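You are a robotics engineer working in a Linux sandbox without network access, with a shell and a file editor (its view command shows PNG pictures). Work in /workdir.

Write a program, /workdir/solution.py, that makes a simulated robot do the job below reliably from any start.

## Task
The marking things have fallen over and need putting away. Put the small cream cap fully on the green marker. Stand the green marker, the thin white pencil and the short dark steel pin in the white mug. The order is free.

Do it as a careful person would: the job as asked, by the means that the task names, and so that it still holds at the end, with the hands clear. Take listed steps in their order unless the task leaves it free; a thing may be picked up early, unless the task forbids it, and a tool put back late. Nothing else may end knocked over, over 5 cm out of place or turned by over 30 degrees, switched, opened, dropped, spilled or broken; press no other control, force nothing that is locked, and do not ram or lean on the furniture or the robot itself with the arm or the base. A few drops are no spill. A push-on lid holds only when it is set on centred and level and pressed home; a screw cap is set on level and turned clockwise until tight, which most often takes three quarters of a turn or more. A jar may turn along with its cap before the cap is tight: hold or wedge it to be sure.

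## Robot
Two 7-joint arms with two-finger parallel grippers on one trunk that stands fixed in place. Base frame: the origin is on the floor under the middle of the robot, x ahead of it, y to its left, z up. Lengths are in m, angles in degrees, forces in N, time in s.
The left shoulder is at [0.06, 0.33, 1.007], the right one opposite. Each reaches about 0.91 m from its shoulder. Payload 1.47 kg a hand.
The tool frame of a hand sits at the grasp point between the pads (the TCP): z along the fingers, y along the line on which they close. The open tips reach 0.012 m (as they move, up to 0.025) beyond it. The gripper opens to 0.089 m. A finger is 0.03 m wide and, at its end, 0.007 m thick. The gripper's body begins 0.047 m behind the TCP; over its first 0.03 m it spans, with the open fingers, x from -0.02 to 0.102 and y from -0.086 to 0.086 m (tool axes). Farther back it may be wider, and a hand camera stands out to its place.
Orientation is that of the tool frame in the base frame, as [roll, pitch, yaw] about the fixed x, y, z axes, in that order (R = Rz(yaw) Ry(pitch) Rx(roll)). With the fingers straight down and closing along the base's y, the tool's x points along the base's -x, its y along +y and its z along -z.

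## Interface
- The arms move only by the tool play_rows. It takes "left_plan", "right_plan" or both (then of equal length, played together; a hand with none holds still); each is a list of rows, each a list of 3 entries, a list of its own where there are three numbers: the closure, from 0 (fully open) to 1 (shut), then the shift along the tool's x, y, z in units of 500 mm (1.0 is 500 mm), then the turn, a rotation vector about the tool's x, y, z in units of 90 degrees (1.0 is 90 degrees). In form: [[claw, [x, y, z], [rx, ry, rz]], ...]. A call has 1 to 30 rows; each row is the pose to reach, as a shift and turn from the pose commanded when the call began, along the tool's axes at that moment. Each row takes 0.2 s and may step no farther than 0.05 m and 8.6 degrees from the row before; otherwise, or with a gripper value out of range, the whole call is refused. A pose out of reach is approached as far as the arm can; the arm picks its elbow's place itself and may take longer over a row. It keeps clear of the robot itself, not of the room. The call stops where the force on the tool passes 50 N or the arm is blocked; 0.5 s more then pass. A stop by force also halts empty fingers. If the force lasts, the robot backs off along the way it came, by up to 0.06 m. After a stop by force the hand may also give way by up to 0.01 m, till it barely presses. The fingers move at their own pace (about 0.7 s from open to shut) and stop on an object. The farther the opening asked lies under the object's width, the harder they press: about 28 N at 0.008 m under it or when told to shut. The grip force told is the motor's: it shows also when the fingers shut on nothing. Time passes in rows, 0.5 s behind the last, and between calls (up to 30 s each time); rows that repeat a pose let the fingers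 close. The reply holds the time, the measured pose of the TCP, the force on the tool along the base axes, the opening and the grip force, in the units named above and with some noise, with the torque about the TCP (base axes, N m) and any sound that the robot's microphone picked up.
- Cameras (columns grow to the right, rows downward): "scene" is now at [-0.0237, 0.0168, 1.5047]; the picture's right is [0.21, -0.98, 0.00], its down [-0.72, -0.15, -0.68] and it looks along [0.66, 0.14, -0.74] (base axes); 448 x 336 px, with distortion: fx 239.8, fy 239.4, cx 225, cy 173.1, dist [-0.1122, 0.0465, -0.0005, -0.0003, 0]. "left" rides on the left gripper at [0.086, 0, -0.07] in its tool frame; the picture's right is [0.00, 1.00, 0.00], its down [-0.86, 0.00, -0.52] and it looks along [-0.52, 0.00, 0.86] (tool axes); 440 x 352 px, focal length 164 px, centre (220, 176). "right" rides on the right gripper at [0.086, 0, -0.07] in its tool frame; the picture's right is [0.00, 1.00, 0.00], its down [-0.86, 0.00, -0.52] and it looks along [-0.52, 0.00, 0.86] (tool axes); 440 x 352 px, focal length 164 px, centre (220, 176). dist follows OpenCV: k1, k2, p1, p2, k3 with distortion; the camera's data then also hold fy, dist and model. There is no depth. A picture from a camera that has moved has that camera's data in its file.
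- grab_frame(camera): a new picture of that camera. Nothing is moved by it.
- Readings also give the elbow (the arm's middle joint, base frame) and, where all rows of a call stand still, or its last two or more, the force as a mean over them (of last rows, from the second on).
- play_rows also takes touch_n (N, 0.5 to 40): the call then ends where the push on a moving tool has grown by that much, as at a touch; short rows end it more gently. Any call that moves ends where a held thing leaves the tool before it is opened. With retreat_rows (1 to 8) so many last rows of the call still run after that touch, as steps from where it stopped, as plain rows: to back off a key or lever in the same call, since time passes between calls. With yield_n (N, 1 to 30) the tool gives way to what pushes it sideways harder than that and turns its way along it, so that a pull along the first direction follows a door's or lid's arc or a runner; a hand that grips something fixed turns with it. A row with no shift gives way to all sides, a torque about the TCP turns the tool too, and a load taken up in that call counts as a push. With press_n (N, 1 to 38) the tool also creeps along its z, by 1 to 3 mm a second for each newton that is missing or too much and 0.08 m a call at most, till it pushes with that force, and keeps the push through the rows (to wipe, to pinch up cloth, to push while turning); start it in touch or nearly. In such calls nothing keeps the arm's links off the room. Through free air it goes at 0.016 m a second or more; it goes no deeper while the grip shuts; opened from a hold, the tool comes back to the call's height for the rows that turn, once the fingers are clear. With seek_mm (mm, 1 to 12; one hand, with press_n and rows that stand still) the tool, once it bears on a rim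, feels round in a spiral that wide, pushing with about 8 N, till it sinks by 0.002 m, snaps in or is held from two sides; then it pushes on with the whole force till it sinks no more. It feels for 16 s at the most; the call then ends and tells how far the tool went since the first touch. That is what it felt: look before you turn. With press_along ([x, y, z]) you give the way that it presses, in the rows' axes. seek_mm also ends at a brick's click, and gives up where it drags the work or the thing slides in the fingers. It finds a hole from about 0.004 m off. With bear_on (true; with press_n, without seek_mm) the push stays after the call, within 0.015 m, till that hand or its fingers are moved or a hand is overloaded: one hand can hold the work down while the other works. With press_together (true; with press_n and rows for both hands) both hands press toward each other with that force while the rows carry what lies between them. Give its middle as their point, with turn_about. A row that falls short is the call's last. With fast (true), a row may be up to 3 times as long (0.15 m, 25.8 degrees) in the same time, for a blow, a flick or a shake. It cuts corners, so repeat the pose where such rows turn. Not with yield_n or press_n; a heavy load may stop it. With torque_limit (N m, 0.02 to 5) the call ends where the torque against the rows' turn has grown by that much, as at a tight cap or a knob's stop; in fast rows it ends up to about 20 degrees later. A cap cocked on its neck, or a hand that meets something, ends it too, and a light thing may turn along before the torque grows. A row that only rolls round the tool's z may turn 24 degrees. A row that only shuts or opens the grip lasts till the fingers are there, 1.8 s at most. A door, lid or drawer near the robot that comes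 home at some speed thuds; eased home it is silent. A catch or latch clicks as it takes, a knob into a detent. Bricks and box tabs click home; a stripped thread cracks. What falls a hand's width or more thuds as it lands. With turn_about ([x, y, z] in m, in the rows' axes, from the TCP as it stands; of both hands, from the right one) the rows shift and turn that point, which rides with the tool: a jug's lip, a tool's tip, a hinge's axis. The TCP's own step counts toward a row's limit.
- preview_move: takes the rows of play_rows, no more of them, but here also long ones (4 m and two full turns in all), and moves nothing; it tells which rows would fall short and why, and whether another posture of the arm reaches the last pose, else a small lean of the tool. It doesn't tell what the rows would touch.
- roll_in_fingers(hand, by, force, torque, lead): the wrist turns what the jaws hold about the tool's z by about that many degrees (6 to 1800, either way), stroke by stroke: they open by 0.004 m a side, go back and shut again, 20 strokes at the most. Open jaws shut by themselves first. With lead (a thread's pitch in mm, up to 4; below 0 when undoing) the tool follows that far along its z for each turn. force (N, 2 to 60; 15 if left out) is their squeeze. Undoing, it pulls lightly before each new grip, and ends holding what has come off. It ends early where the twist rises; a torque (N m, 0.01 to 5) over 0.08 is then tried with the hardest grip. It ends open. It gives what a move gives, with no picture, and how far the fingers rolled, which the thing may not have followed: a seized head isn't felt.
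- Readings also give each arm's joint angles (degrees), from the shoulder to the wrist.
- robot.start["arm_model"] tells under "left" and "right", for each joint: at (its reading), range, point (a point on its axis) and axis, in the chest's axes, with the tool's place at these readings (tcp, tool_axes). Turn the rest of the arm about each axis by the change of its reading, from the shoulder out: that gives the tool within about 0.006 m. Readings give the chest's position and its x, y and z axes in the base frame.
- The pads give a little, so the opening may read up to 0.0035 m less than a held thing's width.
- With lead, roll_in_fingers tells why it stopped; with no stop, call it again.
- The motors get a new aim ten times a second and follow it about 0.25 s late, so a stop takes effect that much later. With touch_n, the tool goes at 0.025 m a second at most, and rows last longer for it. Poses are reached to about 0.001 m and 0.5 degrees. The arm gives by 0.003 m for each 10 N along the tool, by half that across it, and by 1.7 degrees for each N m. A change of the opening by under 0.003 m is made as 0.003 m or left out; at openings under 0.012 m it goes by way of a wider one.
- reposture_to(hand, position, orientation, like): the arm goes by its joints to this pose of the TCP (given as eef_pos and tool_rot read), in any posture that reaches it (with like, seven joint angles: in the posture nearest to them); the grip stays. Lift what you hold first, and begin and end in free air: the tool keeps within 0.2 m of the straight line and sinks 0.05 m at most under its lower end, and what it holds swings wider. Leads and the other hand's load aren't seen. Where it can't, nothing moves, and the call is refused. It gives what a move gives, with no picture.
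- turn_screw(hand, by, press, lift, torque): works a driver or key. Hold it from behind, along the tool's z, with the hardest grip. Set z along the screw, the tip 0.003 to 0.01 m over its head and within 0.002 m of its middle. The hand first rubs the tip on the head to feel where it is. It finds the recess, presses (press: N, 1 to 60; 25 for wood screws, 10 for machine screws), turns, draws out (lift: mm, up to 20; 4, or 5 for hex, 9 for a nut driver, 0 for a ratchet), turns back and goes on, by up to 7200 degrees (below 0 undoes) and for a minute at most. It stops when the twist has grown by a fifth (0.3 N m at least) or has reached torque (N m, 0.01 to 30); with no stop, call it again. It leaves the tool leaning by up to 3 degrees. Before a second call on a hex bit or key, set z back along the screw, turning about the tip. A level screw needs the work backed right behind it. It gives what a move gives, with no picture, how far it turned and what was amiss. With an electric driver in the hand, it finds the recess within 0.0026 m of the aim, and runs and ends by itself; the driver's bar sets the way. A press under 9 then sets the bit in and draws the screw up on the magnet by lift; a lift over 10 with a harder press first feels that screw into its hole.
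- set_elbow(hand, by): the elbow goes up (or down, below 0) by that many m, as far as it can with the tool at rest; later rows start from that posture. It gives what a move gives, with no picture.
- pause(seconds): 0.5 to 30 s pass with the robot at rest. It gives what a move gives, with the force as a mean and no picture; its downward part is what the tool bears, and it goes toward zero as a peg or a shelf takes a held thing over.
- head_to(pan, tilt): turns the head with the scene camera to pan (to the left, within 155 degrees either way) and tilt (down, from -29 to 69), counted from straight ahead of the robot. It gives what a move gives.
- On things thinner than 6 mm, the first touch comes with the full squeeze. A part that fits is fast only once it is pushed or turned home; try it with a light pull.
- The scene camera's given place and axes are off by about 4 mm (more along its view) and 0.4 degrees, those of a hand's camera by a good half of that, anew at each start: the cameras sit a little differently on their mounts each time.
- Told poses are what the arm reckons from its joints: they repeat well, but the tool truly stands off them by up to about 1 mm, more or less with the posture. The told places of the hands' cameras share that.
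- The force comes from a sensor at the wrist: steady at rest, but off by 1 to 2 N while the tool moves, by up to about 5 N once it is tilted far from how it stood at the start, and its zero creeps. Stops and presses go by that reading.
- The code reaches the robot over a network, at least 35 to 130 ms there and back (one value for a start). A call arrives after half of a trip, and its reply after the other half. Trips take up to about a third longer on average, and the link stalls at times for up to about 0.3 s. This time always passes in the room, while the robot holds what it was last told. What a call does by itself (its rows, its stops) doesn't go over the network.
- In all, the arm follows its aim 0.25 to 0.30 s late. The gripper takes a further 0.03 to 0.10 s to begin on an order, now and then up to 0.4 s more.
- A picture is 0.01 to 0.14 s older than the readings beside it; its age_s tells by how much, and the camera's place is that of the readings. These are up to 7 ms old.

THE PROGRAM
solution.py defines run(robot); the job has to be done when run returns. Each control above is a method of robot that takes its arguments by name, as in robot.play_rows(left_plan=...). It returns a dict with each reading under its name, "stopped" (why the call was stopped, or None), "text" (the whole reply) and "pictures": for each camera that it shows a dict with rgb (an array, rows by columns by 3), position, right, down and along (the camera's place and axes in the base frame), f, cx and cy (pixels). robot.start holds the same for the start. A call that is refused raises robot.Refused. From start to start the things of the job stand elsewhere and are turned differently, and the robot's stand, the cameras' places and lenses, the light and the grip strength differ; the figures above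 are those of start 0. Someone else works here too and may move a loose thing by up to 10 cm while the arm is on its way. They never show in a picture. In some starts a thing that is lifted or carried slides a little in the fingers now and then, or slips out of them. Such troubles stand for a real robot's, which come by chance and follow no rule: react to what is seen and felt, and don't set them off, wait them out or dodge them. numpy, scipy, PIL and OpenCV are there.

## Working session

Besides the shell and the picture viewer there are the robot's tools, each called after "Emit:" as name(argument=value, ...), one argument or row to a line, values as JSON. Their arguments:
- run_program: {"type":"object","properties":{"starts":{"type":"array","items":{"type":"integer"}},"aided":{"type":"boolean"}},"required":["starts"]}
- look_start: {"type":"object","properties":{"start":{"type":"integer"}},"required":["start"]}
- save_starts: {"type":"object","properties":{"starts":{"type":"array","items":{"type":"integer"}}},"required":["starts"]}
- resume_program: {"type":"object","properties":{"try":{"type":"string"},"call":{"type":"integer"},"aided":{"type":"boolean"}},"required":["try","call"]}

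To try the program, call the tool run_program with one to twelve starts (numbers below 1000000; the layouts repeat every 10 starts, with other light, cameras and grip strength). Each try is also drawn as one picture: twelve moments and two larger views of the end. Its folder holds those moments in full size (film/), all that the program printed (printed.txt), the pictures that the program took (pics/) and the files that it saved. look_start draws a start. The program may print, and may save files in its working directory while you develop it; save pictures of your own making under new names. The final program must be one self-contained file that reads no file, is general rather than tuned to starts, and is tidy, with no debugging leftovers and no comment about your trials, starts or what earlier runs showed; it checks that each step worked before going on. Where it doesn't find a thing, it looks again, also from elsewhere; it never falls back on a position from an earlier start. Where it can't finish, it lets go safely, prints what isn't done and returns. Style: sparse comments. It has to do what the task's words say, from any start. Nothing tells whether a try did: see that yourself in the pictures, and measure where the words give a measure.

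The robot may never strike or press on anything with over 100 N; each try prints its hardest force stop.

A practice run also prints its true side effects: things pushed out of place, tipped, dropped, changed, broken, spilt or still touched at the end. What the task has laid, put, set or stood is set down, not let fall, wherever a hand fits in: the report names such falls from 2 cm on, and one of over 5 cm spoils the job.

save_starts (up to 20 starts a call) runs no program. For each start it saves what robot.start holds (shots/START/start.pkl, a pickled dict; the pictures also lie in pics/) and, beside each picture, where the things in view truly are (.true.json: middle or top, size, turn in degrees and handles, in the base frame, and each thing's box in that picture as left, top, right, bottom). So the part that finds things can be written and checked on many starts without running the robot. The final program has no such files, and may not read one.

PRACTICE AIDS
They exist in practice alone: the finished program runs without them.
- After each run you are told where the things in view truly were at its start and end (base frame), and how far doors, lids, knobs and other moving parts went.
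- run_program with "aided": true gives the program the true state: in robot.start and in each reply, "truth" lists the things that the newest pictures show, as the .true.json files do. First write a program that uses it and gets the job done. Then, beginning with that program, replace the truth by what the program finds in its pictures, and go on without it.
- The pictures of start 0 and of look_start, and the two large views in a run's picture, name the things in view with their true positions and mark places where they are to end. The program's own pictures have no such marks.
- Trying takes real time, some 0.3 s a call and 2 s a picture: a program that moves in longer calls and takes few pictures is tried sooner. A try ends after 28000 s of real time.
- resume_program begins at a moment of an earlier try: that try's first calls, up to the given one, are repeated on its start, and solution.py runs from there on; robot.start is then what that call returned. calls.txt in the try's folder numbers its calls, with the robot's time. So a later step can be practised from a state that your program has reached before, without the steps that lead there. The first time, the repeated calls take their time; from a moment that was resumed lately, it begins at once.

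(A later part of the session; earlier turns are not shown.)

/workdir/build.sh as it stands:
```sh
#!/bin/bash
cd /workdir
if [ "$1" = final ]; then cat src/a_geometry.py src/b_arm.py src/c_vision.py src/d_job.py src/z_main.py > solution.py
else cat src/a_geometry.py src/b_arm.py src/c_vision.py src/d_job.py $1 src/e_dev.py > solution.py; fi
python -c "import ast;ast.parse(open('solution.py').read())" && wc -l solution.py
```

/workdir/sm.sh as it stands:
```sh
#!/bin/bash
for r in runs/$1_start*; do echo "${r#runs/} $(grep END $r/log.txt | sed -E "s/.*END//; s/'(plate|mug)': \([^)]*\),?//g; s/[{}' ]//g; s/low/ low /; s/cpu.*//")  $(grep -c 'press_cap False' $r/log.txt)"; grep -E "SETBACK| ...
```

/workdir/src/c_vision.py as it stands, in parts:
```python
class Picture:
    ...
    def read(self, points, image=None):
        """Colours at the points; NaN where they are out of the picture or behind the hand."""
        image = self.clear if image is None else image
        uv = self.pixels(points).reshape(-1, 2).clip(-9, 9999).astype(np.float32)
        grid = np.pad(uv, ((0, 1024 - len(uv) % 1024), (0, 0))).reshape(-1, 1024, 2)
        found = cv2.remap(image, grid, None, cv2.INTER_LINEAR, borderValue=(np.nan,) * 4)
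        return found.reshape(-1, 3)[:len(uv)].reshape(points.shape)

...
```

Emit:
run_program(
  starts=[250,251,252,253,254,255,256,257,258,259],
  aided=true,
)

```text
start 250: the program ran to its end; ended at 383 s after 212 calls; force stops 0; side effects: none; picture: runs/052_start250/film.png
truly, at the start (base frame, m): timber marker middle [0.521, 0.159, 0.876], turned -90.0 degrees; water mug middle [0.679, -0.086, 0.91], turned -148.0 degrees; mechanical pencil middle [0.493, 0.039, 0.874], turned -90.0 degrees; steel pin middle [0.497, -0.06, 0.875], turned -90.0 degrees; marker cap middle [0.53, -0.131, 0.897], turned -90.0 degrees
truly, at the end (base frame, m): timber marker middle [0.688, -0.048, 0.945], turned -23.0 degrees; water mug middle [0.682, -0.086, 0.91], turned -146.0 degrees; mechanical pencil middle [0.727, -0.068, 0.946], turned -35.0 degrees; steel pin middle [0.707, -0.055, 0.921], turned 43.0 degrees; pale end board middle [0.683, 0.385, 0.879], turned -128.0 degrees; marker cap middle [0.686, -0.041, 1.01], turned -31.0 degrees
the pin slipped out of the left hand; looking again

start 251: the program ran to its end; ended at 542 s after 319 calls; force stops 0; side effects: none; picture: runs/052_start251/film.png
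truly, at the start (base frame, m): timber marker middle [0.571, 0.209, 0.876], turned -90.0 degrees; water mug middle [0.734, -0.041, 0.91], turned -142.0 degrees; mechanical pencil middle [0.543, 0.089, 0.874], turned -90.0 degrees; steel pin middle [0.548, -0.01, 0.875], turned -90.0 degrees; marker cap middle [0.58, -0.081, 0.897], turned -90.0 degrees
truly, at the end (base frame, m): timber marker middle [0.748, -0.015, 0.932], turned 164.0 degrees; water mug middle [0.734, -0.042, 0.91], turned -141.0 degrees; mechanical pencil middle [0.726, -0.035, 0.929], turned -122.0 degrees; steel pin middle [0.758, -0.053, 0.921], turned -34.0 degrees; pale end board middle [0.733, 0.435, 0.879], turned -128.0 degrees
the pin slipped out of the right hand; looking again
the pin slipped out of the left hand; looking again
the pin slipped out of the left hand; looking again
the capped marker slipped out of the left hand; looking again

start 252: the program ran to its end; ended at 386 s after 232 calls; force stops 0; side effects: none; picture: runs/052_start252/film.png
truly, at the start (base frame, m): timber marker middle [0.521, 0.109, 0.876], turned -90.0 degrees; water mug middle [0.691, 0.088, 0.91], turned 169.0 degrees; mechanical pencil middle [0.493, -0.011, 0.874], turned -90.0 degrees; steel pin middle [0.497, -0.11, 0.875], turned -90.0 degrees; marker cap middle [0.53, -0.181, 0.897], turned -90.0 degrees
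truly, at the end (base frame, m): timber marker middle [0.702, 0.053, 0.945], turned -108.0 degrees; water mug middle [0.694, 0.086, 0.91], turned 167.0 degrees; mechanical pencil middle [0.74, 0.072, 0.947], turned -140.0 degrees; steel pin middle [0.72, 0.062, 0.921], turned -163.0 degrees; pale end board middle [0.683, 0.335, 0.879], turned -128.0 degrees; marker cap middle [0.7, 0.044, 1.009], turned -119.0 degrees
the capped marker slipped out of the left hand; looking again

start 253: the program ran to its end; ended at 654 s after 353 calls; force stops 0; side effects: none; picture: runs/052_start253/film.png
truly, at the start (base frame, m): timber marker middle [0.571, 0.209, 0.876], turned -90.0 degrees; water mug middle [0.723, 0.044, 0.91], turned 83.0 degrees; mechanical pencil middle [0.543, 0.089, 0.874], turned -90.0 degrees; steel pin middle [0.547, -0.01, 0.875], turned -90.0 degrees; marker cap middle [0.58, -0.081, 0.897], turned -90.0 degrees
truly, at the end (base frame, m): timber marker middle [0.713, 0.0, 0.945], turned -146.0 degrees; water mug middle [0.724, 0.044, 0.91], turned 83.0 degrees; mechanical pencil middle [0.755, 0.031, 0.947], turned -143.0 degrees; steel pin middle [0.734, 0.009, 0.921], turned -92.0 degrees; pale end board middle [0.733, 0.435, 0.879], turned -128.0 degrees
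the cap slipped out of the right hand; looking again
the marker slipped out of the left hand; looking again
the pin slipped out of the left hand; looking again
the pin slipped out of the left hand; looking again

start 254: the program ran to its end; ended at 370 s after 204 calls; force stops 0; side effects: none; picture: runs/052_start254/film.png
truly, at the start (base frame, m): timber marker middle [0.521, 0.159, 0.876], turned -90.0 degrees; water mug middle [0.687, -0.006, 0.91], turned -157.0 degrees; mechanical pencil middle [0.493, 0.039, 0.874], turned -90.0 degrees; steel pin middle [0.497, -0.06, 0.875], turned -90.0 degrees; marker cap middle [0.53, -0.131, 0.897], turned -90.0 degrees
truly, at the end (base frame, m): timber marker middle [0.686, -0.028, 0.945], turned -141.0 degrees; water mug middle [0.689, -0.008, 0.91], turned -157.0 degrees; mechanical pencil middle [0.72, -0.031, 0.946], turned -146.0 degrees; steel pin middle [0.714, 0.018, 0.921], turned -16.0 degrees; pale end board middle [0.683, 0.385, 0.879], turned -128.0 degrees; marker cap middle [0.681, -0.034, 1.01], turned -154.0 degrees
the pin has moved; looking again

start 255: the program ran to its end; ended at 599 s after 343 calls; force stops 0; side effects: none; picture: runs/052_start255/film.png
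truly, at the start (base frame, m): timber marker middle [0.471, 0.209, 0.876], turned -90.0 degrees; water mug middle [0.587, -0.067, 0.91], turned -50.0 degrees; mechanical pencil middle [0.443, 0.089, 0.874], turned -90.0 degrees; steel pin middle [0.447, -0.01, 0.875], turned -90.0 degrees; marker cap middle [0.48, -0.081, 0.897], turned -90.0 degrees
truly, at the end (base frame, m): timber marker middle [0.569, -0.025, 0.945], turned 15.0 degrees; water mug middle [0.586, -0.067, 0.91], turned -51.0 degrees; mechanical pencil middle [0.585, -0.089, 0.946], turned -157.0 degrees; steel pin middle [0.588, -0.035, 0.921], turned 163.0 degrees; pale end board middle [0.633, 0.435, 0.879], turned -128.0 degrees; marker cap middle [0.57, -0.016, 1.009], turned 1.0 degrees
the cap slipped out of the right hand; looking again
the pin slipped out of the right hand; looking again
the pin slipped out of the right hand; looking again

start 256: the program ran to its end; ended at 464 s after 276 calls; force stops 0; side effects: none; picture: runs/052_start256/film.png
truly, at the start (base frame, m): timber marker middle [0.521, 0.159, 0.876], turned -90.0 degrees; water mug middle [0.659, -0.048, 0.91], turned 91.0 degrees; mechanical pencil middle [0.493, 0.039, 0.874], turned -90.0 degrees; steel pin middle [0.497, -0.06, 0.875], turned -90.0 degrees; marker cap middle [0.53, -0.131, 0.897], turned -90.0 degrees
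truly, at the end (base frame, m): timber marker middle [0.641, -0.087, 0.945], turned -135.0 degrees; water mug middle [0.657, -0.047, 0.91], turned 92.0 degrees; mechanical pencil middle [0.667, -0.03, 0.946], turned -23.0 degrees; steel pin middle [0.669, -0.083, 0.921], turned -14.0 degrees; pale end board middle [0.683, 0.385, 0.879], turned -128.0 degrees; marker cap middle [0.636, -0.094, 1.01], turned -153.0 degrees
the pin slipped out of the left hand; looking again
the pencil slipped out of the right hand; looking again
the pencil slipped out of the right hand; looking again

start 257: the program ran to its end; ended at 350 s after 215 calls; force stops 0; side effects: none; picture: runs/052_start257/film.png
truly, at the start (base frame, m): timber marker middle [0.571, 0.159, 0.876], turned -90.0 degrees; water mug middle [0.741, 0.015, 0.91], turned 37.0 degrees; mechanical pencil middle [0.543, 0.039, 0.874], turned -90.0 degrees; steel pin middle [0.548, -0.06, 0.875], turned -90.0 degrees; marker cap middle [0.58, -0.131, 0.897], turned -90.0 degrees
truly, at the end (base frame, m): timber marker middle [0.753, -0.014, 0.945], turned -132.0 degrees; water mug middle [0.741, 0.015, 0.91], turned 37.0 degrees; mechanical pencil middle [0.724, -0.023, 0.939], turned -133.0 degrees; steel pin middle [0.74, 0.027, 0.921], turned -41.0 degrees; pale end board middle [0.733, 0.385, 0.879], turned -128.0 degrees
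the pencil slipped out of the left hand; looking again

start 258: the program ran to its end; ended at 311 s after 191 calls; force stops 0; side effects: none; picture: runs/052_start258/film.png
truly, at the start (base frame, m): timber marker middle [0.521, 0.159, 0.876], turned -90.0 degrees; water mug middle [0.684, -0.114, 0.91], turned 117.0 degrees; mechanical pencil middle [0.493, 0.039, 0.874], turned -90.0 degrees; steel pin middle [0.497, -0.06, 0.875], turned -90.0 degrees; marker cap middle [0.53, -0.131, 0.897], turned -90.0 degrees
truly, at the end (base frame, m): timber marker middle [0.723, -0.127, 0.945], turned -29.0 degrees; water mug middle [0.685, -0.113, 0.91], turned 118.0 degrees; mechanical pencil middle [0.691, -0.093, 0.946], turned -33.0 degrees; steel pin middle [0.708, -0.109, 0.921], turned -55.0 degrees; pale end board middle [0.683, 0.385, 0.879], turned -128.0 degrees; marker cap middle [0.731, -0.128, 1.01], turned -41.0 degrees

start 259: the program ran to its end; ended at 590 s after 318 calls; force stops 0; side effects: none; picture: runs/052_start259/film.png
truly, at the start (base frame, m): timber marker middle [0.521, 0.109, 0.876], turned -90.0 degrees; water mug middle [0.641, -0.198, 0.91], turned -14.0 degrees; mechanical pencil middle [0.493, -0.011, 0.874], turned -90.0 degrees; steel pin middle [0.497, -0.11, 0.875], turned -90.0 degrees; marker cap middle [0.53, -0.181, 0.897], turned -90.0 degrees
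truly, at the end (base frame, m): timber marker middle [0.657, -0.194, 0.945], turned 17.0 degrees; water mug middle [0.641, -0.197, 0.91], turned -14.0 degrees; mechanical pencil middle [0.649, -0.169, 0.946], turned -47.0 degrees; steel pin middle [0.632, -0.217, 0.921], turned 175.0 degrees; marker cap middle [0.666, -0.195, 1.009], turned 51.0 degrees; pale end board middle [0.683, 0.335, 0.879], turned -128.0 degrees
the marker has moved; looking again
the cap slipped out of the right hand; looking again
the pin slipped out of the left hand; looking again
```

```bash
cd /workdir && ./sm.sh 052 | grep -v "SETBACK\|thud"; grep -H "TIGHT\|BLOCKED\|unwind" runs/052_start*/log.txt | grep -v "line_up" | cut -c6-150; grep -h "pin slipped\|FAULT\|cap slipped" runs/052_start25[1359]/log.txt | cut -c1-120
```

```text
052_start250 marker:(6,0.874),pencil:(7,0.873),pin:(164,0.874),cap:(6,0.981) low 1.0498  0
052_start251 marker:(40,0.872),pencil:(41,0.871),pin:(162,0.873),cap:(40,0.954) low 1.1161  4
052_start252 marker:(7,0.874),pencil:(7,0.873),pin:(19,0.874),cap:(7,0.981), low 1.0899  0
052_start253 marker:(7,0.874),pencil:(7,0.873),pin:(161,0.873),cap:(7,0.981), low 1.126  0
052_start254 marker:(6,0.874),pencil:(7,0.874),pin:(18,0.874),cap:(6,0.981), low 1.2009  0
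052_start255 marker:(8,0.874),pencil:(8,0.874),pin:(162,0.874),cap:(8,0.981), low 1.1361  0
052_start256 marker:(7,0.874),pencil:(8,0.874),pin:(162,0.873),cap:(7,0.981) low 1.12  0
052_start257 marker:(7,0.874),pencil:(27,0.871),pin:(19,0.874),cap:(7,0.981), low 1.1891  0
052_start258 marker:(7,0.874),pencil:(7,0.873),pin:(19,0.874),cap:(7,0.981) low 1.1449  0
052_start259 marker:(8,0.874),pencil:(8,0.874),pin:(163,0.874),cap:(8,0.981), low 1.1072  0
052_start250/log.txt:[204] done unwind right load None
052_start252/log.txt:[159] done unwind left load None
052_start253/log.txt:[182] done unwind right load None
052_start253/log.txt:[345] done unwind left load None
052_start254/log.txt:[203] done unwind right load None
052_start255/log.txt:[305] done unwind left load None
052_start256/log.txt:[236] done unwind right load None
052_start258/log.txt:[183] done unwind right load None
052_start259/log.txt:[249] done unwind left load None
[0] FAULT plan {np.str_('cap'): 4, np.str_('capped marker'): 5}
[48] FAULT drop cap [ 0.603 -0.042  1.078]
[129] SETBACK stand the pin slipped out of the right hand
[160] SETBACK stand the pin slipped out of the left hand
[188] SETBACK stand the pin slipped out of the left hand
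[286] FAULT drop capped marker [ 0.766 -0.003  1.107]
[0] FAULT plan {np.str_('marker'): 4, np.str_('capped marker'): 7}
[46] SETBACK cap_marker the cap slipped out of the right hand
[90] FAULT drop marker [0.554 0.328 0.926]
[201] SETBACK stand the pin slipped out of the left hand
[230] SETBACK stand the pin slipped out of the left hand
[0] FAULT plan {np.str_('cap'): 2, np.str_('pin'): 4}
[47] FAULT drop cap [ 0.506 -0.021  1.087]
[49] SETBACK cap_marker the cap slipped out of the right hand
[187] SETBACK grasp the pin slipped out of the right hand
[217] SETBACK grasp the pin slipped out of the right hand
[0] FAULT plan {np.str_('capped marker'): 5, np.str_('cap'): 4}
[70] FAULT drop cap [ 0.554 -0.121  1.086]
[74] SETBACK cap_marker the cap slipped out of the right hand
[109] SETBACK put_down the pin slipped out of the left hand
```

```bash
cd /workdir && grep -v "find_lying find\|find_mug\|choose_grasp" runs/052_start251/log.txt | cut -c1-160 | sed -n '14,130p'
```

```text
[39] in hand marker cap right [-2.2  0.5 25.3] model [ 0.   0.  25.6] tilt 0 exp 0 op 0.0148
[39] done grasp 
[39] done pick 
[43] TIGHT right line_up [137. 131. 168.   9.] start [176. 159. 168. 119.] goal [137. 131. 168.   9.]
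[45] fit_newcomer line_up cap 0.99 dfoot [-0.7  0.   2. ] dang 0.1
[46] fit_held_marker line_up 0.77 dtop [-5.2 -0.  -0.5] dang 0.1
[48] FAULT drop cap [ 0.603 -0.042  1.078]
[49] MOVED marker cap [0.596, -0.034, 1.055] -> [0.597, -0.034, 1.035] yaw -151.0 -150.0 tilt 25 34 g settle
[50] MOVED marker cap [0.597, -0.034, 1.035] -> [0.593, -0.028, 1.039] yaw -150.0 -150.0 tilt 34 25 g settle
[51] in hand marker cap right [-1.4 -0.  42.6] model [-0.6  0.  27.6] tilt 25 exp 25 op 0.0139
[54] done press_cap False
[54] TIGHT right line_up [133. 127. 160.   2.] start [130. 124. 154.  -5.] goal [137. 130. 166.   9.]
[57] fit_newcomer line_up cap 0.96 dfoot [-2.1 -0.   2.9] dang 3.1
[58] fit_held_marker line_up 0.64 dtop [-6.6  0.   0.5] dang 0.3
[58] TIGHT right line_up [137. 129. 165.   9.] start [137. 130. 165.   8.] goal [137. 129. 165.   9.]
[60] fit_newcomer line_up cap 0.96 dfoot [-2.1  0.   3.6] dang 3.0
[61] fit_held_marker line_up 0.45 dtop [-12.2   0.    0.4] dang 0.0
[68] done press_cap False
[68] TIGHT right line_up [132. 124. 157.   2.] start [128. 121. 151.  -4.] goal [136. 127. 163.   9.]
[70] fit_newcomer line_up cap 0.93 dfoot [-1.9  0.   4.9] dang 4.0
[71] fit_held_marker line_up 0.44 dtop [-15.4   0.    0.7] dang 1.0
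[77] done press_cap False
[77] TIGHT right line_up [131. 122. 155.   2.] start [127. 119. 149.  -4.] goal [135. 126. 161.   9.]
[79] fit_newcomer line_up cap 0.94 dfoot [-2.7 -0.   7.3] dang 1.2
[80] fit_held_marker line_up 0.50 dtop [-7.7  0.  -1.4] dang 0.6
[82] fit_newcomer line_up cap 0.91 dfoot [-2.1 -0.   9.5] dang 4.1
[83] fit_held_marker line_up 0.61 dtop [-6.  -0.   0.2] dang 0.6
[85] fit_newcomer line_up cap 0.92 dfoot [-2.8 -0.   9.6] dang 1.3
[86] fit_held_marker line_up 0.68 dtop [-5.4  0.   0.5] dang 0.4
[92] done press_cap False
[92] TIGHT right line_up [131. 122. 153.   3.] start [129. 121. 149.  -2.] goal [134. 124. 158.   9.]
[94] fit_newcomer line_up cap 0.95 dfoot [-2.4 -0.  10. ] dang 2.5
[95] fit_held_marker line_up 0.76 dtop [-6. -0. -0.] dang 0.0
[100] heard snap stop 
[108] done press_cap True
[114] done lower -0.1
[116] done put_down 
[116] done cap_marker 
[122] fit_lying confirm pin 0.98 err [-3.  -0.1  0.1] tilt 90 hd 0/0
[122] fit_lying confirm pin 0.98 err [-3.  -0.1  0.1] tilt 90 hd 0/0
[124] done lower -0.4
[126] fit_lying confirm pin 0.86 err [-6.5 -0.1  0.7] tilt 90 hd 1/0
[126] fit_lying confirm pin 0.86 err [-14.   -0.1   0.7] tilt 90 hd 1/0
[128] in hand steel pin right [-43.   -0.6  21.3] model [-44.1   0.   21.2] tilt 90 exp 90 op 0.0099
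[128] done grasp 
[128] done pick 
[129] heard None stop stopped in row 6 (right hand): the held thing left the tool; the commanded pose is now the measured one
[129] in hand steel pin right [-64.9   5.2  84.3] model [-44.1   0.   21.2] tilt 90 exp 73 op 0.0
[129] SETBACK stand the pin slipped out of the right hand
[146] done survey 
[153] fit_lying confirm pin 0.82 err [-0.3 -0.2  0.7] tilt 90 hd 8/7
[153] fit_lying confirm pin 0.82 err [-0.3 -0.2  0.7] tilt 90 hd 8/7
[155] done lower -1.6
[157] fit_lying confirm pin 0.71 err [ 4.  -0.2  0.1] tilt 90 hd 7/7
[157] fit_lying confirm pin 0.73 err [19.1  1.7  0.1] tilt 90 hd 7/7
[159] in hand steel pin left [-42.1  -0.5  21.1] model [-43.4   0.   20.7] tilt 90 exp 90 op 0.0104
[159] done grasp 
[159] done pick 
[160] heard None stop stopped in row 6 (left hand): the held thing left the tool; the commanded pose is now the measured one
[160] in hand steel pin left [-31.5   2.6  79.7] model [-43.4   0.   20.7] tilt 90 exp 92 op 0.0
[160] SETBACK stand the pin slipped out of the left hand
[176] done survey 
[181] fit_lying confirm pin 0.81 err [-2.4  1.9  0.1] tilt 90 hd 18/17
[181] fit_lying confirm pin 0.81 err [-2.4  1.9  0.1] tilt 90 hd 18/17
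[183] done lower -0.8
[185] fit_lying confirm pin 0.55 err [7.7 3.1 0.3] tilt 90 hd 19/17
[185] fit_lying confirm pin 0.59 err [30.   9.7  0.3] tilt 90 hd 14/17
[187] in hand steel pin left [-42.   -0.4  21.2] model [-43.6   0.   20.8] tilt 90 exp 90 op 0.0104
[187] done grasp 
[187] done pick 
[188] heard None stop stopped in row 8 (left hand): the held thing left the tool; the commanded pose is now the measured one
[188] in hand steel pin left [-21.6  16.2  87.3] model [-43.6   0.   20.8] tilt 90 exp 87 op 0.0
[188] SETBACK stand the pin slipped out of the left hand
[204] done survey 
[211] fit_lying confirm pin 0.77 err [-0.3  1.5  0.3] tilt 90 hd 32/32
[211] fit_lying confirm pin 0.77 err [-0.3  1.5  0.3] tilt 90 hd 32/32
[213] done lower -1.1
[215] fit_lying confirm pin 0.59 err [9.7 7.6 0.2] tilt 90 hd 32/32
[215] fit_lying confirm pin 0.62 err [27.2 17.4  0.2] tilt 90 hd 30/32
[217] in hand steel pin left [-43.1  -0.4  20.4] model [-44.2   0.   20.5] tilt 90 exp 90 op 0.0104
[217] done grasp 
[217] done pick 
[223] fit_newcomer stand pin 0.96 dfoot [-0.  0.  1.] dang 0.3
[227] done lower -0.2
[229] MOVED steel pin [0.756, -0.05, 0.921] -> [0.758, -0.053, 0.921] yaw -34.0 -34.0 tilt 165 162 let_go stand
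[235] find_in_mug stand pin n=2 0.72 lean 23 true 162
[235] done stand 
[241] fit_lying confirm pencil 0.88 err [ 1.5  0.9 -0.1] tilt 90 hd -0/0
[241] fit_lying confirm pencil 0.88 err [ 1.5  0.9 -0.1] tilt 90 hd -0/0
[243] done lower -1.0
[245] fit_lying confirm pencil 0.81 err [ 2.   0.9 -0.1] tilt 90 hd -0/0
[245] fit_lying confirm pencil 0.81 err [ 2.   0.9 -0.1] tilt 90 hd -0/0
[247] in hand mechanical pencil left [-48.2   0.1  22.6] model [-48.    0.   22.3] tilt 90 exp 90 op 0.0093
[247] done grasp 
[247] done pick 
[253] fit_newcomer stand pencil 0.86 dfoot [0.  0.  0.3] dang 0.2
[257] done lower -0.6
[259] MOVED mechanical pencil [0.735, -0.064, 0.947] -> [0.716, -0.039, 0.939] yaw -152.0 -137.0 tilt 6 28 let_go stand
[260] MOVED mechanical pencil [0.716, -0.039, 0.939] -> [0.726, -0.035, 0.929] yaw -137.0 -122.0 tilt 28 41 let_go stand
[265] find_in_mug stand pencil n=2 0.87 lean 40 true 41
[265] done stand 
[271] fit_lying confirm capped marker 0.67 err [-1.2  1.2  0.2] tilt 89 hd -1/0
[271] fit_lying confirm capped marker 0.67 err [-1.2  1.2  0.2] tilt 89 hd -1/0
[273] done lower -1.3
[275] fit_lying confirm capped marker 0.81 err [-2.2  1.2 -0.1] tilt 89 hd -1/0
[275] fit_lying confirm capped marker 0.81 err [-2.2  1.2 -0.1] tilt 89 hd -1/0
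[277] in hand timber marker left [-49.7   0.4  18.2] model None tilt 89 exp 90 op 0.0145
[277] done grasp 
[277] done pick 
[278] in hand timber marker left [-49.3   0.3  24.7] model None tilt 32 exp 37 op 0.0145
[284] elbow left 0.131 [0.272, 0.298, 1.2139] [2, 37, 26, 77, 98, 32, -116]
[285] fit_newcomer stand capped marker 0.89 dfoot [ 0.3 -0.  14.3] dang 4.1
[286] FAULT drop capped marker [ 0.766 -0.003  1.107]
[287] heard thud stop 
[287] MOVED timber marker [0.771, -0.023, 1.056] -> [0.748, -0.015, 0.932] yaw -137.0 164.0 tilt 7 40 g travel
[288] SETBACK stand the capped marker slipped out of the left hand
[312] find_in_mug look_in_mug capped marker n=3 0.57 lean 37 true 40
```

```bash
cd /workdir && for s in 253 255; do grep -v "find_lying find\|find_mug\|choose_grasp" runs/052_start$s/log.txt | grep -B7 -A1 "SETBACK.*pin slipped" | cut -c1-160; done
```

```text
[198] fit_lying confirm pin 0.70 err [10.5 -1.5  1. ] tilt 90 hd 0/0
[198] fit_lying confirm pin 0.72 err [25.3 -1.   1. ] tilt 90 hd 1/0
[200] in hand steel pin left [-43.3   0.7  21.2] model [-43.7   0.   20.7] tilt 90 exp 90 op 0.01
[200] done grasp 
[200] done pick 
[201] heard thud stop stopped in row 12 (left hand): the held thing left the tool; the commanded pose is now the measured one
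[201] in hand steel pin left [ 19.4  24.4 105.7] model [-43.7   0.   20.7] tilt 90 exp 84 op 0.0
[201] SETBACK stand the pin slipped out of the left hand
[218] done survey 
--
[227] fit_lying confirm pin 0.50 err [1.6 1.4 1. ] tilt 90 hd 18/22
[227] fit_lying confirm pin 0.60 err [45.2 16.4  1. ] tilt 90 hd 19/22
[229] in hand steel pin left [-43.8   0.8  22.1] model [-43.4   0.   21.1] tilt 90 exp 90 op 0.0105
[229] done grasp 
[229] done pick 
[230] heard thud stop stopped in row 20 (left hand): the held thing left the tool; the commanded pose is now the measured one
[230] in hand steel pin left [-85.6  71.1 106.4] model [-43.4   0.   21.1] tilt 90 exp 49 op 0.0
[230] SETBACK stand the pin slipped out of the left hand
[246] done survey 
[181] fit_lying confirm pin 0.70 err [-1.7 -1.1 -0.4] tilt 90 hd -0/0
[181] fit_lying confirm pin 0.70 err [-1.7 -1.1 -0.4] tilt 90 hd -0/0
[183] done lower -0.6
[185] fit_lying confirm pin 0.67 err [ 9.8 -0.9  0. ] tilt 90 hd 0/0
[185] fit_lying confirm pin 0.71 err [23.5 -1.   0. ] tilt 90 hd -0/0
[187] heard None stop stopped in row 4 (right hand): the held thing left the tool; the commanded pose is now the measured one
[187] in hand steel pin right [-42.1   0.5  50.8] model [-43.9   0.   20.7] tilt 90 exp 90 op 0.0
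[187] SETBACK grasp the pin slipped out of the right hand
[205] done survey 
[211] fit_lying confirm pin 0.67 err [-0.  -0.2  0. ] tilt 90 hd 0/0
[211] fit_lying confirm pin 0.67 err [-0.  -0.2  0. ] tilt 90 hd 0/0
[213] done lower -1.0
[215] fit_lying confirm pin 0.68 err [ 9.5 -0.4  0. ] tilt 90 hd -0/0
[215] fit_lying confirm pin 0.71 err [25.  -0.3  0. ] tilt 90 hd -0/0
[217] heard None stop stopped in row 4 (right hand): the held thing left the tool; the commanded pose is now the measured one
[217] SETBACK grasp the pin slipped out of the right hand
[234] done survey 
```

```bash
cd /workdir && python - <<'E'
import glob,re,collections
c=collections.Counter(); runs=0; withs=0; per=[]
for r in sorted(glob.glob('runs/0[345]*_start*')):
    n=int(r[5:8])
    try: t=open(r+'/log.txt').read()
    except: 
        t=None
    if t is not None and ('FAULT' in t or 'PRESS' in t or n in(49,50)): continue
    try: p=open(r+'/printed.txt').read()
    except: continue
    runs+=1; k=re.findall(r'the ([a-z ]+) slipped',p)
    c.update(k); withs+=bool(k)
    if k: per.append((r[5:],k))
print(runs,withs,c)
for x in per: print(x)
E
```

```text
92 19 Counter({'pin': 12, 'cap': 7, 'pencil': 4, 'capped marker': 3, 'marker': 2})
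('036_start74', ['pin'])
('036_start76', ['capped marker'])
('036_start79', ['pin'])
('036_start80', ['marker'])
('037_start90', ['pencil'])
('037_start93', ['marker'])
('041_start203', ['cap', 'pin', 'capped marker'])
('041_start204', ['pin'])
('041_start207', ['pin'])
('043_start2010', ['capped marker'])
('043_start2012', ['pencil'])
('043_start2013', ['cap', 'cap'])
('043_start2015', ['pin', 'pencil'])
('044_start3022', ['cap', 'pin'])
('044_start3027', ['pencil'])
('044_start3030', ['cap'])
('044_start3031', ['pin', 'pin', 'pin'])
('045_start3030', ['pin'])
('051_start244', ['cap', 'cap', 'pin'])
```

```bash
cd /workdir && ./build.sh /tmp/f5.py
```

```text
1588 solution.py
```

Emit:
run_program(
  starts=[231,233,239,260,262,264,265,266,267,268],
  aided=true,
)

```text
start 231: the program ran to its end; ended at 308 s after 163 calls; force stops 0; side effects: none; picture: runs/053_start231/film.png
truly, at the start (base frame, m): timber marker middle [0.571, 0.209, 0.876], turned -90.0 degrees; water mug middle [0.734, -0.041, 0.91], turned -142.0 degrees; mechanical pencil middle [0.543, 0.089, 0.874], turned -90.0 degrees; steel pin middle [0.547, -0.01, 0.875], turned -90.0 degrees; marker cap middle [0.58, -0.081, 0.897], turned -90.0 degrees
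truly, at the end (base frame, m): timber marker middle [0.549, 0.153, 0.877], turned -90.0 degrees; water mug middle [0.734, -0.041, 0.91], turned -142.0 degrees; mechanical pencil middle [0.543, 0.089, 0.874], turned -90.0 degrees; steel pin middle [0.547, -0.01, 0.875], turned -90.0 degrees; marker cap middle [0.614, 0.153, 0.878], turned 90.0 degrees; pale end board middle [0.733, 0.435, 0.879], turned -128.0 degrees

start 233: the program ran to its end; ended at 288 s after 165 calls; force stops 0; side effects: none; picture: runs/053_start233/film.png
truly, at the start (base frame, m): timber marker middle [0.571, 0.209, 0.876], turned -90.0 degrees; water mug middle [0.723, 0.044, 0.91], turned 83.0 degrees; mechanical pencil middle [0.543, 0.089, 0.874], turned -90.0 degrees; steel pin middle [0.548, -0.01, 0.875], turned -90.0 degrees; marker cap middle [0.58, -0.081, 0.897], turned -90.0 degrees
truly, at the end (base frame, m): timber marker middle [0.547, 0.156, 0.877], turned -90.0 degrees; water mug middle [0.723, 0.044, 0.91], turned 83.0 degrees; mechanical pencil middle [0.543, 0.089, 0.874], turned -90.0 degrees; steel pin middle [0.548, -0.01, 0.875], turned -90.0 degrees; marker cap middle [0.613, 0.157, 0.878], turned 90.0 degrees; pale end board middle [0.733, 0.435, 0.879], turned -128.0 degrees

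start 239: the program ran to its end; ended at 299 s after 157 calls; force stops 0; side effects: none; picture: runs/053_start239/film.png
truly, at the start (base frame, m): timber marker middle [0.521, 0.109, 0.876], turned -90.0 degrees; water mug middle [0.641, -0.198, 0.91], turned -14.0 degrees; mechanical pencil middle [0.493, -0.011, 0.874], turned -90.0 degrees; steel pin middle [0.498, -0.11, 0.875], turned -90.0 degrees; marker cap middle [0.53, -0.181, 0.897], turned -90.0 degrees
truly, at the end (base frame, m): timber marker middle [0.499, 0.054, 0.877], turned -91.0 degrees; water mug middle [0.641, -0.198, 0.91], turned -14.0 degrees; mechanical pencil middle [0.493, -0.011, 0.874], turned -90.0 degrees; steel pin middle [0.498, -0.11, 0.875], turned -90.0 degrees; pale end board middle [0.683, 0.335, 0.879], turned -128.0 degrees; marker cap middle [0.565, 0.053, 0.878], turned 177.0 degrees

start 260: the program ran to its end; ended at 351 s after 238 calls; force stops 0; side effects: none; picture: runs/053_start260/film.png
truly, at the start (base frame, m): timber marker middle [0.521, 0.159, 0.876], turned -90.0 degrees; water mug middle [0.679, -0.086, 0.91], turned -148.0 degrees; mechanical pencil middle [0.493, 0.039, 0.874], turned -90.0 degrees; steel pin middle [0.497, -0.06, 0.875], turned -90.0 degrees; marker cap middle [0.53, -0.131, 0.897], turned -90.0 degrees
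truly, at the end (base frame, m): timber marker middle [0.497, 0.105, 0.877], turned -90.0 degrees; water mug middle [0.679, -0.086, 0.91], turned -148.0 degrees; mechanical pencil middle [0.493, 0.039, 0.874], turned -90.0 degrees; steel pin middle [0.46, 0.014, 0.875], turned -79.0 degrees; pale end board middle [0.683, 0.385, 0.879], turned -128.0 degrees; marker cap middle [0.562, 0.104, 0.878], turned -90.0 degrees
the pin has moved; looking again

start 262: the program ran to its end; ended at 214 s after 110 calls; force stops 0; side effects: none; picture: runs/053_start262/film.png
truly, at the start (base frame, m): timber marker middle [0.521, 0.109, 0.876], turned -90.0 degrees; water mug middle [0.691, 0.088, 0.91], turned 169.0 degrees; mechanical pencil middle [0.493, -0.011, 0.874], turned -90.0 degrees; steel pin middle [0.498, -0.11, 0.875], turned -90.0 degrees; marker cap middle [0.53, -0.181, 0.897], turned -90.0 degrees
truly, at the end (base frame, m): timber marker middle [0.5, 0.085, 0.877], turned -119.0 degrees; water mug middle [0.691, 0.088, 0.91], turned 169.0 degrees; mechanical pencil middle [0.493, -0.011, 0.874], turned -90.0 degrees; steel pin middle [0.498, -0.11, 0.875], turned -90.0 degrees; pale end board middle [0.683, 0.335, 0.879], turned -128.0 degrees; marker cap middle [0.557, 0.054, 0.878], turned 60.0 degrees

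start 264: the program ran to its end; ended at 707 s after 485 calls; force stops 0; side effects: none; picture: runs/053_start264/film.png
truly, at the start (base frame, m): timber marker middle [0.521, 0.159, 0.876], turned -90.0 degrees; water mug middle [0.687, -0.006, 0.91], turned -157.0 degrees; mechanical pencil middle [0.493, 0.039, 0.874], turned -90.0 degrees; steel pin middle [0.498, -0.06, 0.875], turned -90.0 degrees; marker cap middle [0.53, -0.131, 0.897], turned -90.0 degrees
truly, at the end (base frame, m): timber marker middle [0.498, 0.105, 0.877], turned -90.0 degrees; water mug middle [0.687, -0.006, 0.91], turned -157.0 degrees; mechanical pencil middle [0.493, 0.039, 0.874], turned -90.0 degrees; steel pin middle [0.498, -0.06, 0.875], turned -90.0 degrees; pale end board middle [0.683, 0.385, 0.879], turned -128.0 degrees; marker cap middle [0.564, 0.107, 0.878], turned 90.0 degrees
the cap did not go on; looking again
the cap did not go on; looking again

start 265: the program ran to its end; ended at 214 s after 127 calls; force stops 0; side effects: none; picture: runs/053_start265/film.png
truly, at the start (base frame, m): timber marker middle [0.471, 0.209, 0.876], turned -90.0 degrees; water mug middle [0.587, -0.067, 0.91], turned -50.0 degrees; mechanical pencil middle [0.443, 0.089, 0.874], turned -90.0 degrees; steel pin middle [0.447, -0.01, 0.875], turned -90.0 degrees; marker cap middle [0.48, -0.081, 0.897], turned -90.0 degrees
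truly, at the end (base frame, m): timber marker middle [0.449, 0.158, 0.877], turned -90.0 degrees; water mug middle [0.587, -0.067, 0.91], turned -50.0 degrees; mechanical pencil middle [0.443, 0.089, 0.874], turned -90.0 degrees; steel pin middle [0.447, -0.01, 0.875], turned -90.0 degrees; pale end board middle [0.633, 0.435, 0.879], turned -128.0 degrees; marker cap middle [0.515, 0.159, 0.878], turned 90.0 degrees

start 266: the program ran to its end; ended at 253 s after 154 calls; force stops 0; side effects: none; picture: runs/053_start266/film.png
truly, at the start (base frame, m): timber marker middle [0.521, 0.159, 0.876], turned -90.0 degrees; water mug middle [0.659, -0.048, 0.91], turned 91.0 degrees; mechanical pencil middle [0.493, 0.039, 0.874], turned -90.0 degrees; steel pin middle [0.497, -0.06, 0.875], turned -90.0 degrees; marker cap middle [0.53, -0.131, 0.897], turned -90.0 degrees
truly, at the end (base frame, m): timber marker middle [0.499, 0.101, 0.877], turned -91.0 degrees; water mug middle [0.659, -0.048, 0.91], turned 91.0 degrees; mechanical pencil middle [0.493, 0.039, 0.874], turned -90.0 degrees; steel pin middle [0.497, -0.06, 0.875], turned -90.0 degrees; pale end board middle [0.683, 0.385, 0.879], turned -128.0 degrees; marker cap middle [0.565, 0.1, 0.878], turned 89.0 degrees

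start 267: the program ran to its end; ended at 282 s after 153 calls; force stops 0; side effects: none; picture: runs/053_start267/film.png
truly, at the start (base frame, m): timber marker middle [0.571, 0.159, 0.876], turned -90.0 degrees; water mug middle [0.741, 0.015, 0.91], turned 37.0 degrees; mechanical pencil middle [0.543, 0.039, 0.874], turned -90.0 degrees; steel pin middle [0.547, -0.06, 0.875], turned -90.0 degrees; marker cap middle [0.58, -0.131, 0.897], turned -90.0 degrees
truly, at the end (base frame, m): timber marker middle [0.549, 0.106, 0.877], turned -90.0 degrees; water mug middle [0.741, 0.015, 0.91], turned 37.0 degrees; mechanical pencil middle [0.543, 0.039, 0.874], turned -90.0 degrees; steel pin middle [0.547, -0.06, 0.875], turned -90.0 degrees; pale end board middle [0.733, 0.385, 0.879], turned -128.0 degrees; marker cap middle [0.615, 0.107, 0.878], turned 90.0 degrees

start 268: the program ran to its end; ended at 272 s after 144 calls; force stops 0; side effects: none; picture: runs/053_start268/film.png
truly, at the start (base frame, m): timber marker middle [0.521, 0.159, 0.876], turned -90.0 degrees; water mug middle [0.684, -0.114, 0.91], turned 117.0 degrees; mechanical pencil middle [0.493, 0.039, 0.874], turned -90.0 degrees; steel pin middle [0.498, -0.06, 0.875], turned -90.0 degrees; marker cap middle [0.53, -0.131, 0.897], turned -90.0 degrees
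truly, at the end (base frame, m): timber marker middle [0.524, 0.105, 0.877], turned -90.0 degrees; water mug middle [0.67, -0.063, 0.91], turned 117.0 degrees; mechanical pencil middle [0.493, 0.038, 0.874], turned -89.0 degrees; steel pin middle [0.498, -0.06, 0.875], turned -90.0 degrees; pale end board middle [0.683, 0.385, 0.879], turned -128.0 degrees; marker cap middle [0.589, 0.104, 0.878], turned -90.0 degrees
```

```bash
cd /workdir; ./sm.sh 053; grep -v "find_lying find\|find_mug\|choose_grasp\|TIGHT right line_up" runs/053_start264/log.txt | cut -c1-170 | sed -n '8,100p'
```

```text
053_start231 marker:(89,0.868),pencil:(90,0.87),pin:(90,0.869),cap:(89,0.87), low 1.1099  0
053_start233 marker:(89,0.868),pencil:(90,0.87),pin:(90,0.869),cap:(89,0.87), low 1.102  0
053_start239 marker:(90,0.868),pencil:(90,0.87),pin:(90,0.869),cap:(90,0.87), low 1.149  0
053_start260 marker:(89,0.868),pencil:(90,0.87),pin:(90,0.869),cap:(89,0.87) low 1.184  3
     [55] SETBACK grasp the pin has moved
053_start262 marker:(89,0.868),pencil:(90,0.87),pin:(90,0.869),cap:(89,0.87) low 1.233  0
053_start264 marker:(89,0.869),pencil:(90,0.87),pin:(90,0.869),cap:(89,0.87), low 1.1869  7
     [247] SETBACK cap_marker the cap did not go on
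     [378] SETBACK cap_marker the cap did not go on
053_start265 marker:(90,0.869),pencil:(90,0.87),pin:(90,0.869),cap:(90,0.867), low 1.1949  0
053_start266 marker:(90,0.867),pencil:(90,0.87),pin:(90,0.869),cap:(90,0.867), low 1.215  0
053_start267 marker:(89,0.869),pencil:(90,0.87),pin:(90,0.869),cap:(89,0.87) low 1.2019  0
053_start268 marker:(89,0.869),pencil:(90,0.87),pin:(90,0.869),cap:(89,0.87), low 1.1851  0
[31] MOVED marker cap [0.444, 0.092, 0.904] -> [0.462, 0.105, 0.878] yaw -138.0 -140.0 tilt 40 87 FAULT run
[48] find_standing_cap find n=6 0.25 err [ 135.9 -123.2   17.5] tilt 87 hd 0/-50
[48] done survey 
[50] find_standing_cap find n=1 0.29 err [ 122.  -105.7   17.5] tilt 87 hd 0/-50
[52] mouth_sign mouth_first -0.21 hd 41
[54] mouth_sign mouth_first -0.25 hd -139
[54] done pick 
[60] fit_lying confirm marker 0.73 err [-1.2  1.2 -1.5] tilt 90 hd -1/0
[60] fit_lying confirm marker 0.73 err [-1.2  1.2 -1.5] tilt 90 hd -1/0
[62] done lower 1.7
[64] fit_lying confirm marker 0.74 err [-0.2  1.   1.2] tilt 90 hd -1/0
[64] fit_lying confirm marker 0.74 err [-0.2  1.   1.2] tilt 90 hd -1/0
[66] in hand timber marker left [ 1.3  0.6 19.4] model [ 1.9  0.  19.2] tilt 90 exp 90 op 0.0127
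[66] done grasp 
[66] done pick 
[69] find_standing_cap find n=1 0.22 err [ 37.2 -70.7  20.2] tilt 87 hd 0/-50
[75] fit_lying confirm cap 0.44 err [ 3.9  0.2 -0.3] tilt 87 hd 38/-50
[75] fit_lying confirm cap 0.44 err [ 3.9  0.2 -0.3] tilt 87 hd 38/-50
[77] done lower -2.1
[80] in hand marker cap right [-15.8  -0.4  17.4] model [-13.    0.   18.8] tilt 87 exp 90 op 0.0148
[80] done grasp 
[80] done pick 
[87] fit_newcomer line_up cap 0.80 dfoot [ 0.7 -0.   4.4] dang 2.8
[88] fit_held_marker line_up 0.78 dtop [-1.4 -0.   2. ] dang 2.1
[90] fit_newcomer line_up cap 0.84 dfoot [ 3.  -0.   2.9] dang 1.0
[91] fit_held_marker line_up 0.59 dtop [ -3.3  -0.  -14.5] dang 15.6
[93] fit_newcomer line_up cap 0.83 dfoot [ 1.3 -0.  -1.6] dang 1.1
[94] fit_held_marker line_up 0.80 dtop [-4.1  0.  -1.3] dang 0.9
[96] fit_newcomer line_up cap 0.70 dfoot [ 2.  -0.   5.1] dang 7.0
[97] fit_held_marker line_up 0.82 dtop [-1.7 -0.   1.1] dang 1.6
[99] fit_newcomer line_up cap 0.84 dfoot [6.7 0.  1. ] dang 1.4
[100] fit_held_marker line_up 0.54 dtop [ -4.1   0.  -16.1] dang 12.7
[100] PRESS dist 0.51 [6, 26, 31, 97, 40, 26, -15] [0.2261, -0.2851, 1.25] z [ 0.24  0.71 -0.66] left [29, -5, -13, 140, 83, 35, -66]
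[103]   slide 35.0 did [-27.3   0.6   6.6] [-2.1, 1.5, 0.6] 
[104]   slide 3.0 did [-3.1 -0.6 -0.1] [-2.3, 1.8, 0.8] 
[105]   slide 3.0 did [-2.3  0.4  1. ] [-1.7, 1.9, 1.7] 
[106]   slide 3.0 did [-3.4 -0.4  0. ] [-2.2, 2.1, 2.4] 
[107]   slide 3.0 did [-2.2  0.5  0.1] [-2.3, 2.6, 2.7] 
[108]   slide 3.0 did [-2.2 -0.3  0.3] [-2.0, 3.1, 3.6] 
[109]   slide 3.0 did [-3.3  0.5  0.1] [-1.9, 3.1, 3.8] 
[110]   slide 3.0 did [-2.5 -0.1  0.1] [-2.2, 3.3, 4.1] 
[111]   slide 3.0 did [-2.5 -0.2  0.7] [-2.3, 3.4, 5.4] 
[112]   slide 3.0 did [-1.6  0.8  0.3] [-0.8, 3.8, 6.2] 
[113]   slide 3.0 did [-1.5  0.3  0.7] [0.9, 4.2, 6.8] 
[114]   slide 3.0 did [-1.   0.5  0.7] [2.6, 5.1, 7.3] 
[115]   slide 3.0 did [-1.7  0.4  0.6] [4.5, 4.8, 8.5] 
[116]   slide 3.0 did [-1.4  0.2  0.9] [5.7, 5.4, 9.7] 
[117]   slide 3.0 did [-1.5  0.4  0.5] [7.6, 6.2, 10.5] 
[118] done press_cap False
[122] fit_newcomer line_up cap 0.75 dfoot [ 0.   0.  -1.7] dang 1.3
[124] fit_newcomer line_up cap 0.74 dfoot [ 1.   0.  -1.6] dang 0.1
[125] fit_held_marker line_up 0.76 dtop [-1.5 -0.  -3.8] dang 1.9
[127] fit_newcomer line_up cap 0.66 dfoot [0.9 0.  5.2] dang 6.6
[128] fit_held_marker line_up 0.74 dtop [-1.5 -0.   1.9] dang 1.8
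[130] fit_newcomer line_up cap 0.83 dfoot [ 9.7 -0.   1. ] dang 0.4
[131] fit_held_marker line_up 0.57 dtop [ -3.4  -0.  -15.7] dang 17.3
[134] fit_newcomer line_up cap 0.66 dfoot [ 1.6 -0.   3.8] dang 14.6
[134] PRESS dist 0.475 [4, 23, 39, 106, 44, 12, -35] [0.2089, -0.2869, 1.261] z [ 0.35  0.71 -0.61] left [29, -5, -13, 140, 83, 35, -66]
[136]   slide 35.0 did [-26.4   0.9   8.1] [-0.7, 1.1, 1.4] 
[137]   slide 3.0 did [-1.4 -0.5  0.8] [0.2, 1.1, 3.0] 
[138]   slide 3.0 did [-3.   0.6 -0.7] [-1.7, 1.1, 3.3] 
[139]   slide 3.0 did [-3.4  0.2  1.1] [-1.9, 1.6, 3.9] 
[140]   slide 3.0 did [-1.2  0.3  0.4] [-1.0, 1.9, 4.8] 
[141]   slide 3.0 did [-1.1  0.2  0.5] [0.4, 2.1, 6.0] 
[142]   slide 3.0 did [-1.7  0.7  1. ] [2.1, 2.7, 6.8] 
[143]   slide 3.0 did [-1.7  0.1  0.9] [3.3, 2.8, 7.9] 
[144]   slide 3.0 did [-5.2 -0.3 -1. ] [0.1, 2.8, 7.4] 
[145]   slide 3.0 did [-0.8  1.   0.8] [1.8, 3.1, 8.3] 
[146]   slide 3.0 did [-1.7  0.   0.9] [2.7, 3.7, 9.8] 
[147]   slide 3.0 did [-1.5  0.4  0.7] [3.7, 4.2, 9.9] 
[148]   slide 3.0 did [-1.2  0.6  0.8] [5.4, 4.6, 10.4] 
[149]   slide 3.0 did [-1.5  0.2  1. ] [6.7, 5.1, 11.6] 
[150]   slide 3.0 did [-1.3  0.3  0.5] [7.9, 5.2, 12.5] 
[151] done press_cap False
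[153] fit_newcomer line_up cap 0.67 dfoot [-14.5   0.  -22.2] dang 14.2
[156] fit_newcomer line_up cap 0.66 dfoot [-4.3 -0.  -5.8] dang 0.0
[157] fit_held_marker line_up 0.35 dtop [8.6 0.  2.6] dang 1.6
[159] fit_newcomer line_up cap 0.70 dfoot [-0.7  0.  -1.6] dang 0.5
[160] fit_held_marker line_up 0.63 dtop [ 3.5  0.  -6.4] dang 7.5
[162] fit_newcomer line_up cap 0.83 dfoot [ 9.7  0.  -1.2] dang 0.7
[163] fit_held_marker line_up 0.74 dtop [-1.6  0.   7.6] dang 8.8
[167] fit_newcomer line_up cap 0.63 dfoot [-7.7 -0.  -6.4] dang 0.3
[167] PRESS dist 0.468 [4, 24, 35, 106, 56, 14, -21] [0.214, -0.2879, 1.2581] z [ 0.35  0.71 -0.62] left [29, -5, -13, 140, 82, 36, -65]
[170]   slide 35.0 did [-2.   0.3  1.8] [-0.7, 0.9, 0.8] 
[171]   slide 3.0 did [-1.2  0.5 -0.1] [0.8, 0.6, 0.8] 
[172]   slide 3.0 did [-1.2  0.5  0.5] [2.5, 0.5, 1.5] 
[173]   slide 3.0 did [-1.2  0.7  0.1] [4.1, 0.2, 1.8] 
[174]   slide 3.0 did [-1.5  1.2 -0.1] [6.3, 0.1, 2.2] 
[175]   slide 3.0 did [-1.2  0.5  0. ] [8.0, -0.2, 2.8] 
[176]   slide 3.0 did [-1.7  0.6  0.4] [9.8, -0.1, 3.4] 
[177]   slide 3.0 did [-1.6  0.7  0.4] [11.9, -0.6, 4.4] 
[178] done press_cap False
[183] fit_newcomer line_up cap 0.59 dfoot [10.4 -0.   6.2] dang 15.1
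```

```bash
cd /workdir && grep -n "mouth_sign\|SETBACK\|press_cap\|in hand marker cap\|PRESS" runs/053_start264/log.txt | cut -c1-170; grep -H "TIGHT\|BLOCKED\|unwind" runs/053_start*/log.txt | grep -v "line_up" | cut -c6-150
```

```text
12:[28] in hand marker cap right [-1.1 -1.1 23.5] model [-0.4  0.  25.6] tilt 0 exp 0 op 0.0148
26:[52] mouth_sign mouth_first -0.21 hd 41
27:[54] mouth_sign mouth_first -0.25 hd -139
48:[80] in hand marker cap right [-15.8  -0.4  17.4] model [-13.    0.   18.8] tilt 87 exp 90 op 0.0148
66:[100] PRESS dist 0.51 [6, 26, 31, 97, 40, 26, -15] [0.2261, -0.2851, 1.25] z [ 0.24  0.71 -0.66] left [29, -5, -13, 140, 83, 35, -66]
82:[118] done press_cap False
96:[134] PRESS dist 0.475 [4, 23, 39, 106, 44, 12, -35] [0.2089, -0.2869, 1.261] z [ 0.35  0.71 -0.61] left [29, -5, -13, 140, 83, 35, -66]
112:[151] done press_cap False
126:[167] PRESS dist 0.468 [4, 24, 35, 106, 56, 14, -21] [0.214, -0.2879, 1.2581] z [ 0.35  0.71 -0.62] left [29, -5, -13, 140, 82, 36, -65]
135:[178] done press_cap False
150:[197] PRESS dist 0.476 [5, 25, 34, 105, 53, 15, -24] [0.2198, -0.285, 1.254] z [ 0.33  0.71 -0.62] left [29, -5, -13, 140, 82, 36, -65]
159:[208] done press_cap False
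170:[221] PRESS dist 0.479 [6, 25, 33, 104, 51, 17, -21] [0.221, -0.284, 1.2529] z [ 0.31  0.71 -0.63] left [29, -5, -13, 141, 82, 36, -65]
178:[231] done press_cap False
182:[236] PRESS dist 0.467 [4, 25, 36, 106, 56, 13, -26] [0.2201, -0.2869, 1.2541] z [ 0.34  0.71 -0.62] left [29, -5, -13, 141, 81, 36, -65]
189:[245] done press_cap False
191:[247] SETBACK cap_marker the cap did not go on
206:[280] mouth_sign mouth_first -0.22 hd 31
207:[282] mouth_sign mouth_first 0.00 hd -149
212:[292] in hand marker cap left [ 2.  -0.7 18. ] model [ 0.5  0.  19. ] tilt 88 exp 90 op 0.0152
219:[303] mouth_sign mouth_first 0.23 hd 150
220:[305] mouth_sign mouth_first -0.13 hd -30
240:[328] in hand marker cap right [-9.2  0.3 17.7] model [-12.5   0.   18.7] tilt 87 exp 90 op 0.0148
256:[350] PRESS dist 0.484 [29, 21, 6, 101, 66, 23, -32] [0.192, -0.25, 1.262] z [ 0.36  0.71 -0.61] left [19, -5, -4, 140, 83, 36, -66]
261:[356] done press_cap False
277:[378] SETBACK cap_marker the cap did not go on
293:[410] mouth_sign mouth_first 0.37 hd 31
294:[412] mouth_sign mouth_first 0.00 hd -149
329:[460] PRESS dist 0.48 [7, 24, 33, 103, 52, 14, -25] [0.2141, -0.2829, 1.257] z [ 0.37  0.71 -0.6 ] left [38, -6, -22, 140, 82, 34, -65]
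345:[475] done press_cap True
053_start231/log.txt:[95] done unwind right load None
053_start231/log.txt:[155] done unwind right load None
053_start233/log.txt:[96] done unwind right load None
053_start239/log.txt:[85] done unwind right load None
053_start239/log.txt:[150] done unwind right load None
053_start260/log.txt:[237] done unwind left load None
053_start264/log.txt:[245] TIGHT right cap_marker [30. 21. 65. 10.] start [47. 22. 61.  3.] goal [ 38.  38. 102. 124.]
053_start267/log.txt:[145] done unwind right load None
053_start268/log.txt:[137] done unwind right load None
```

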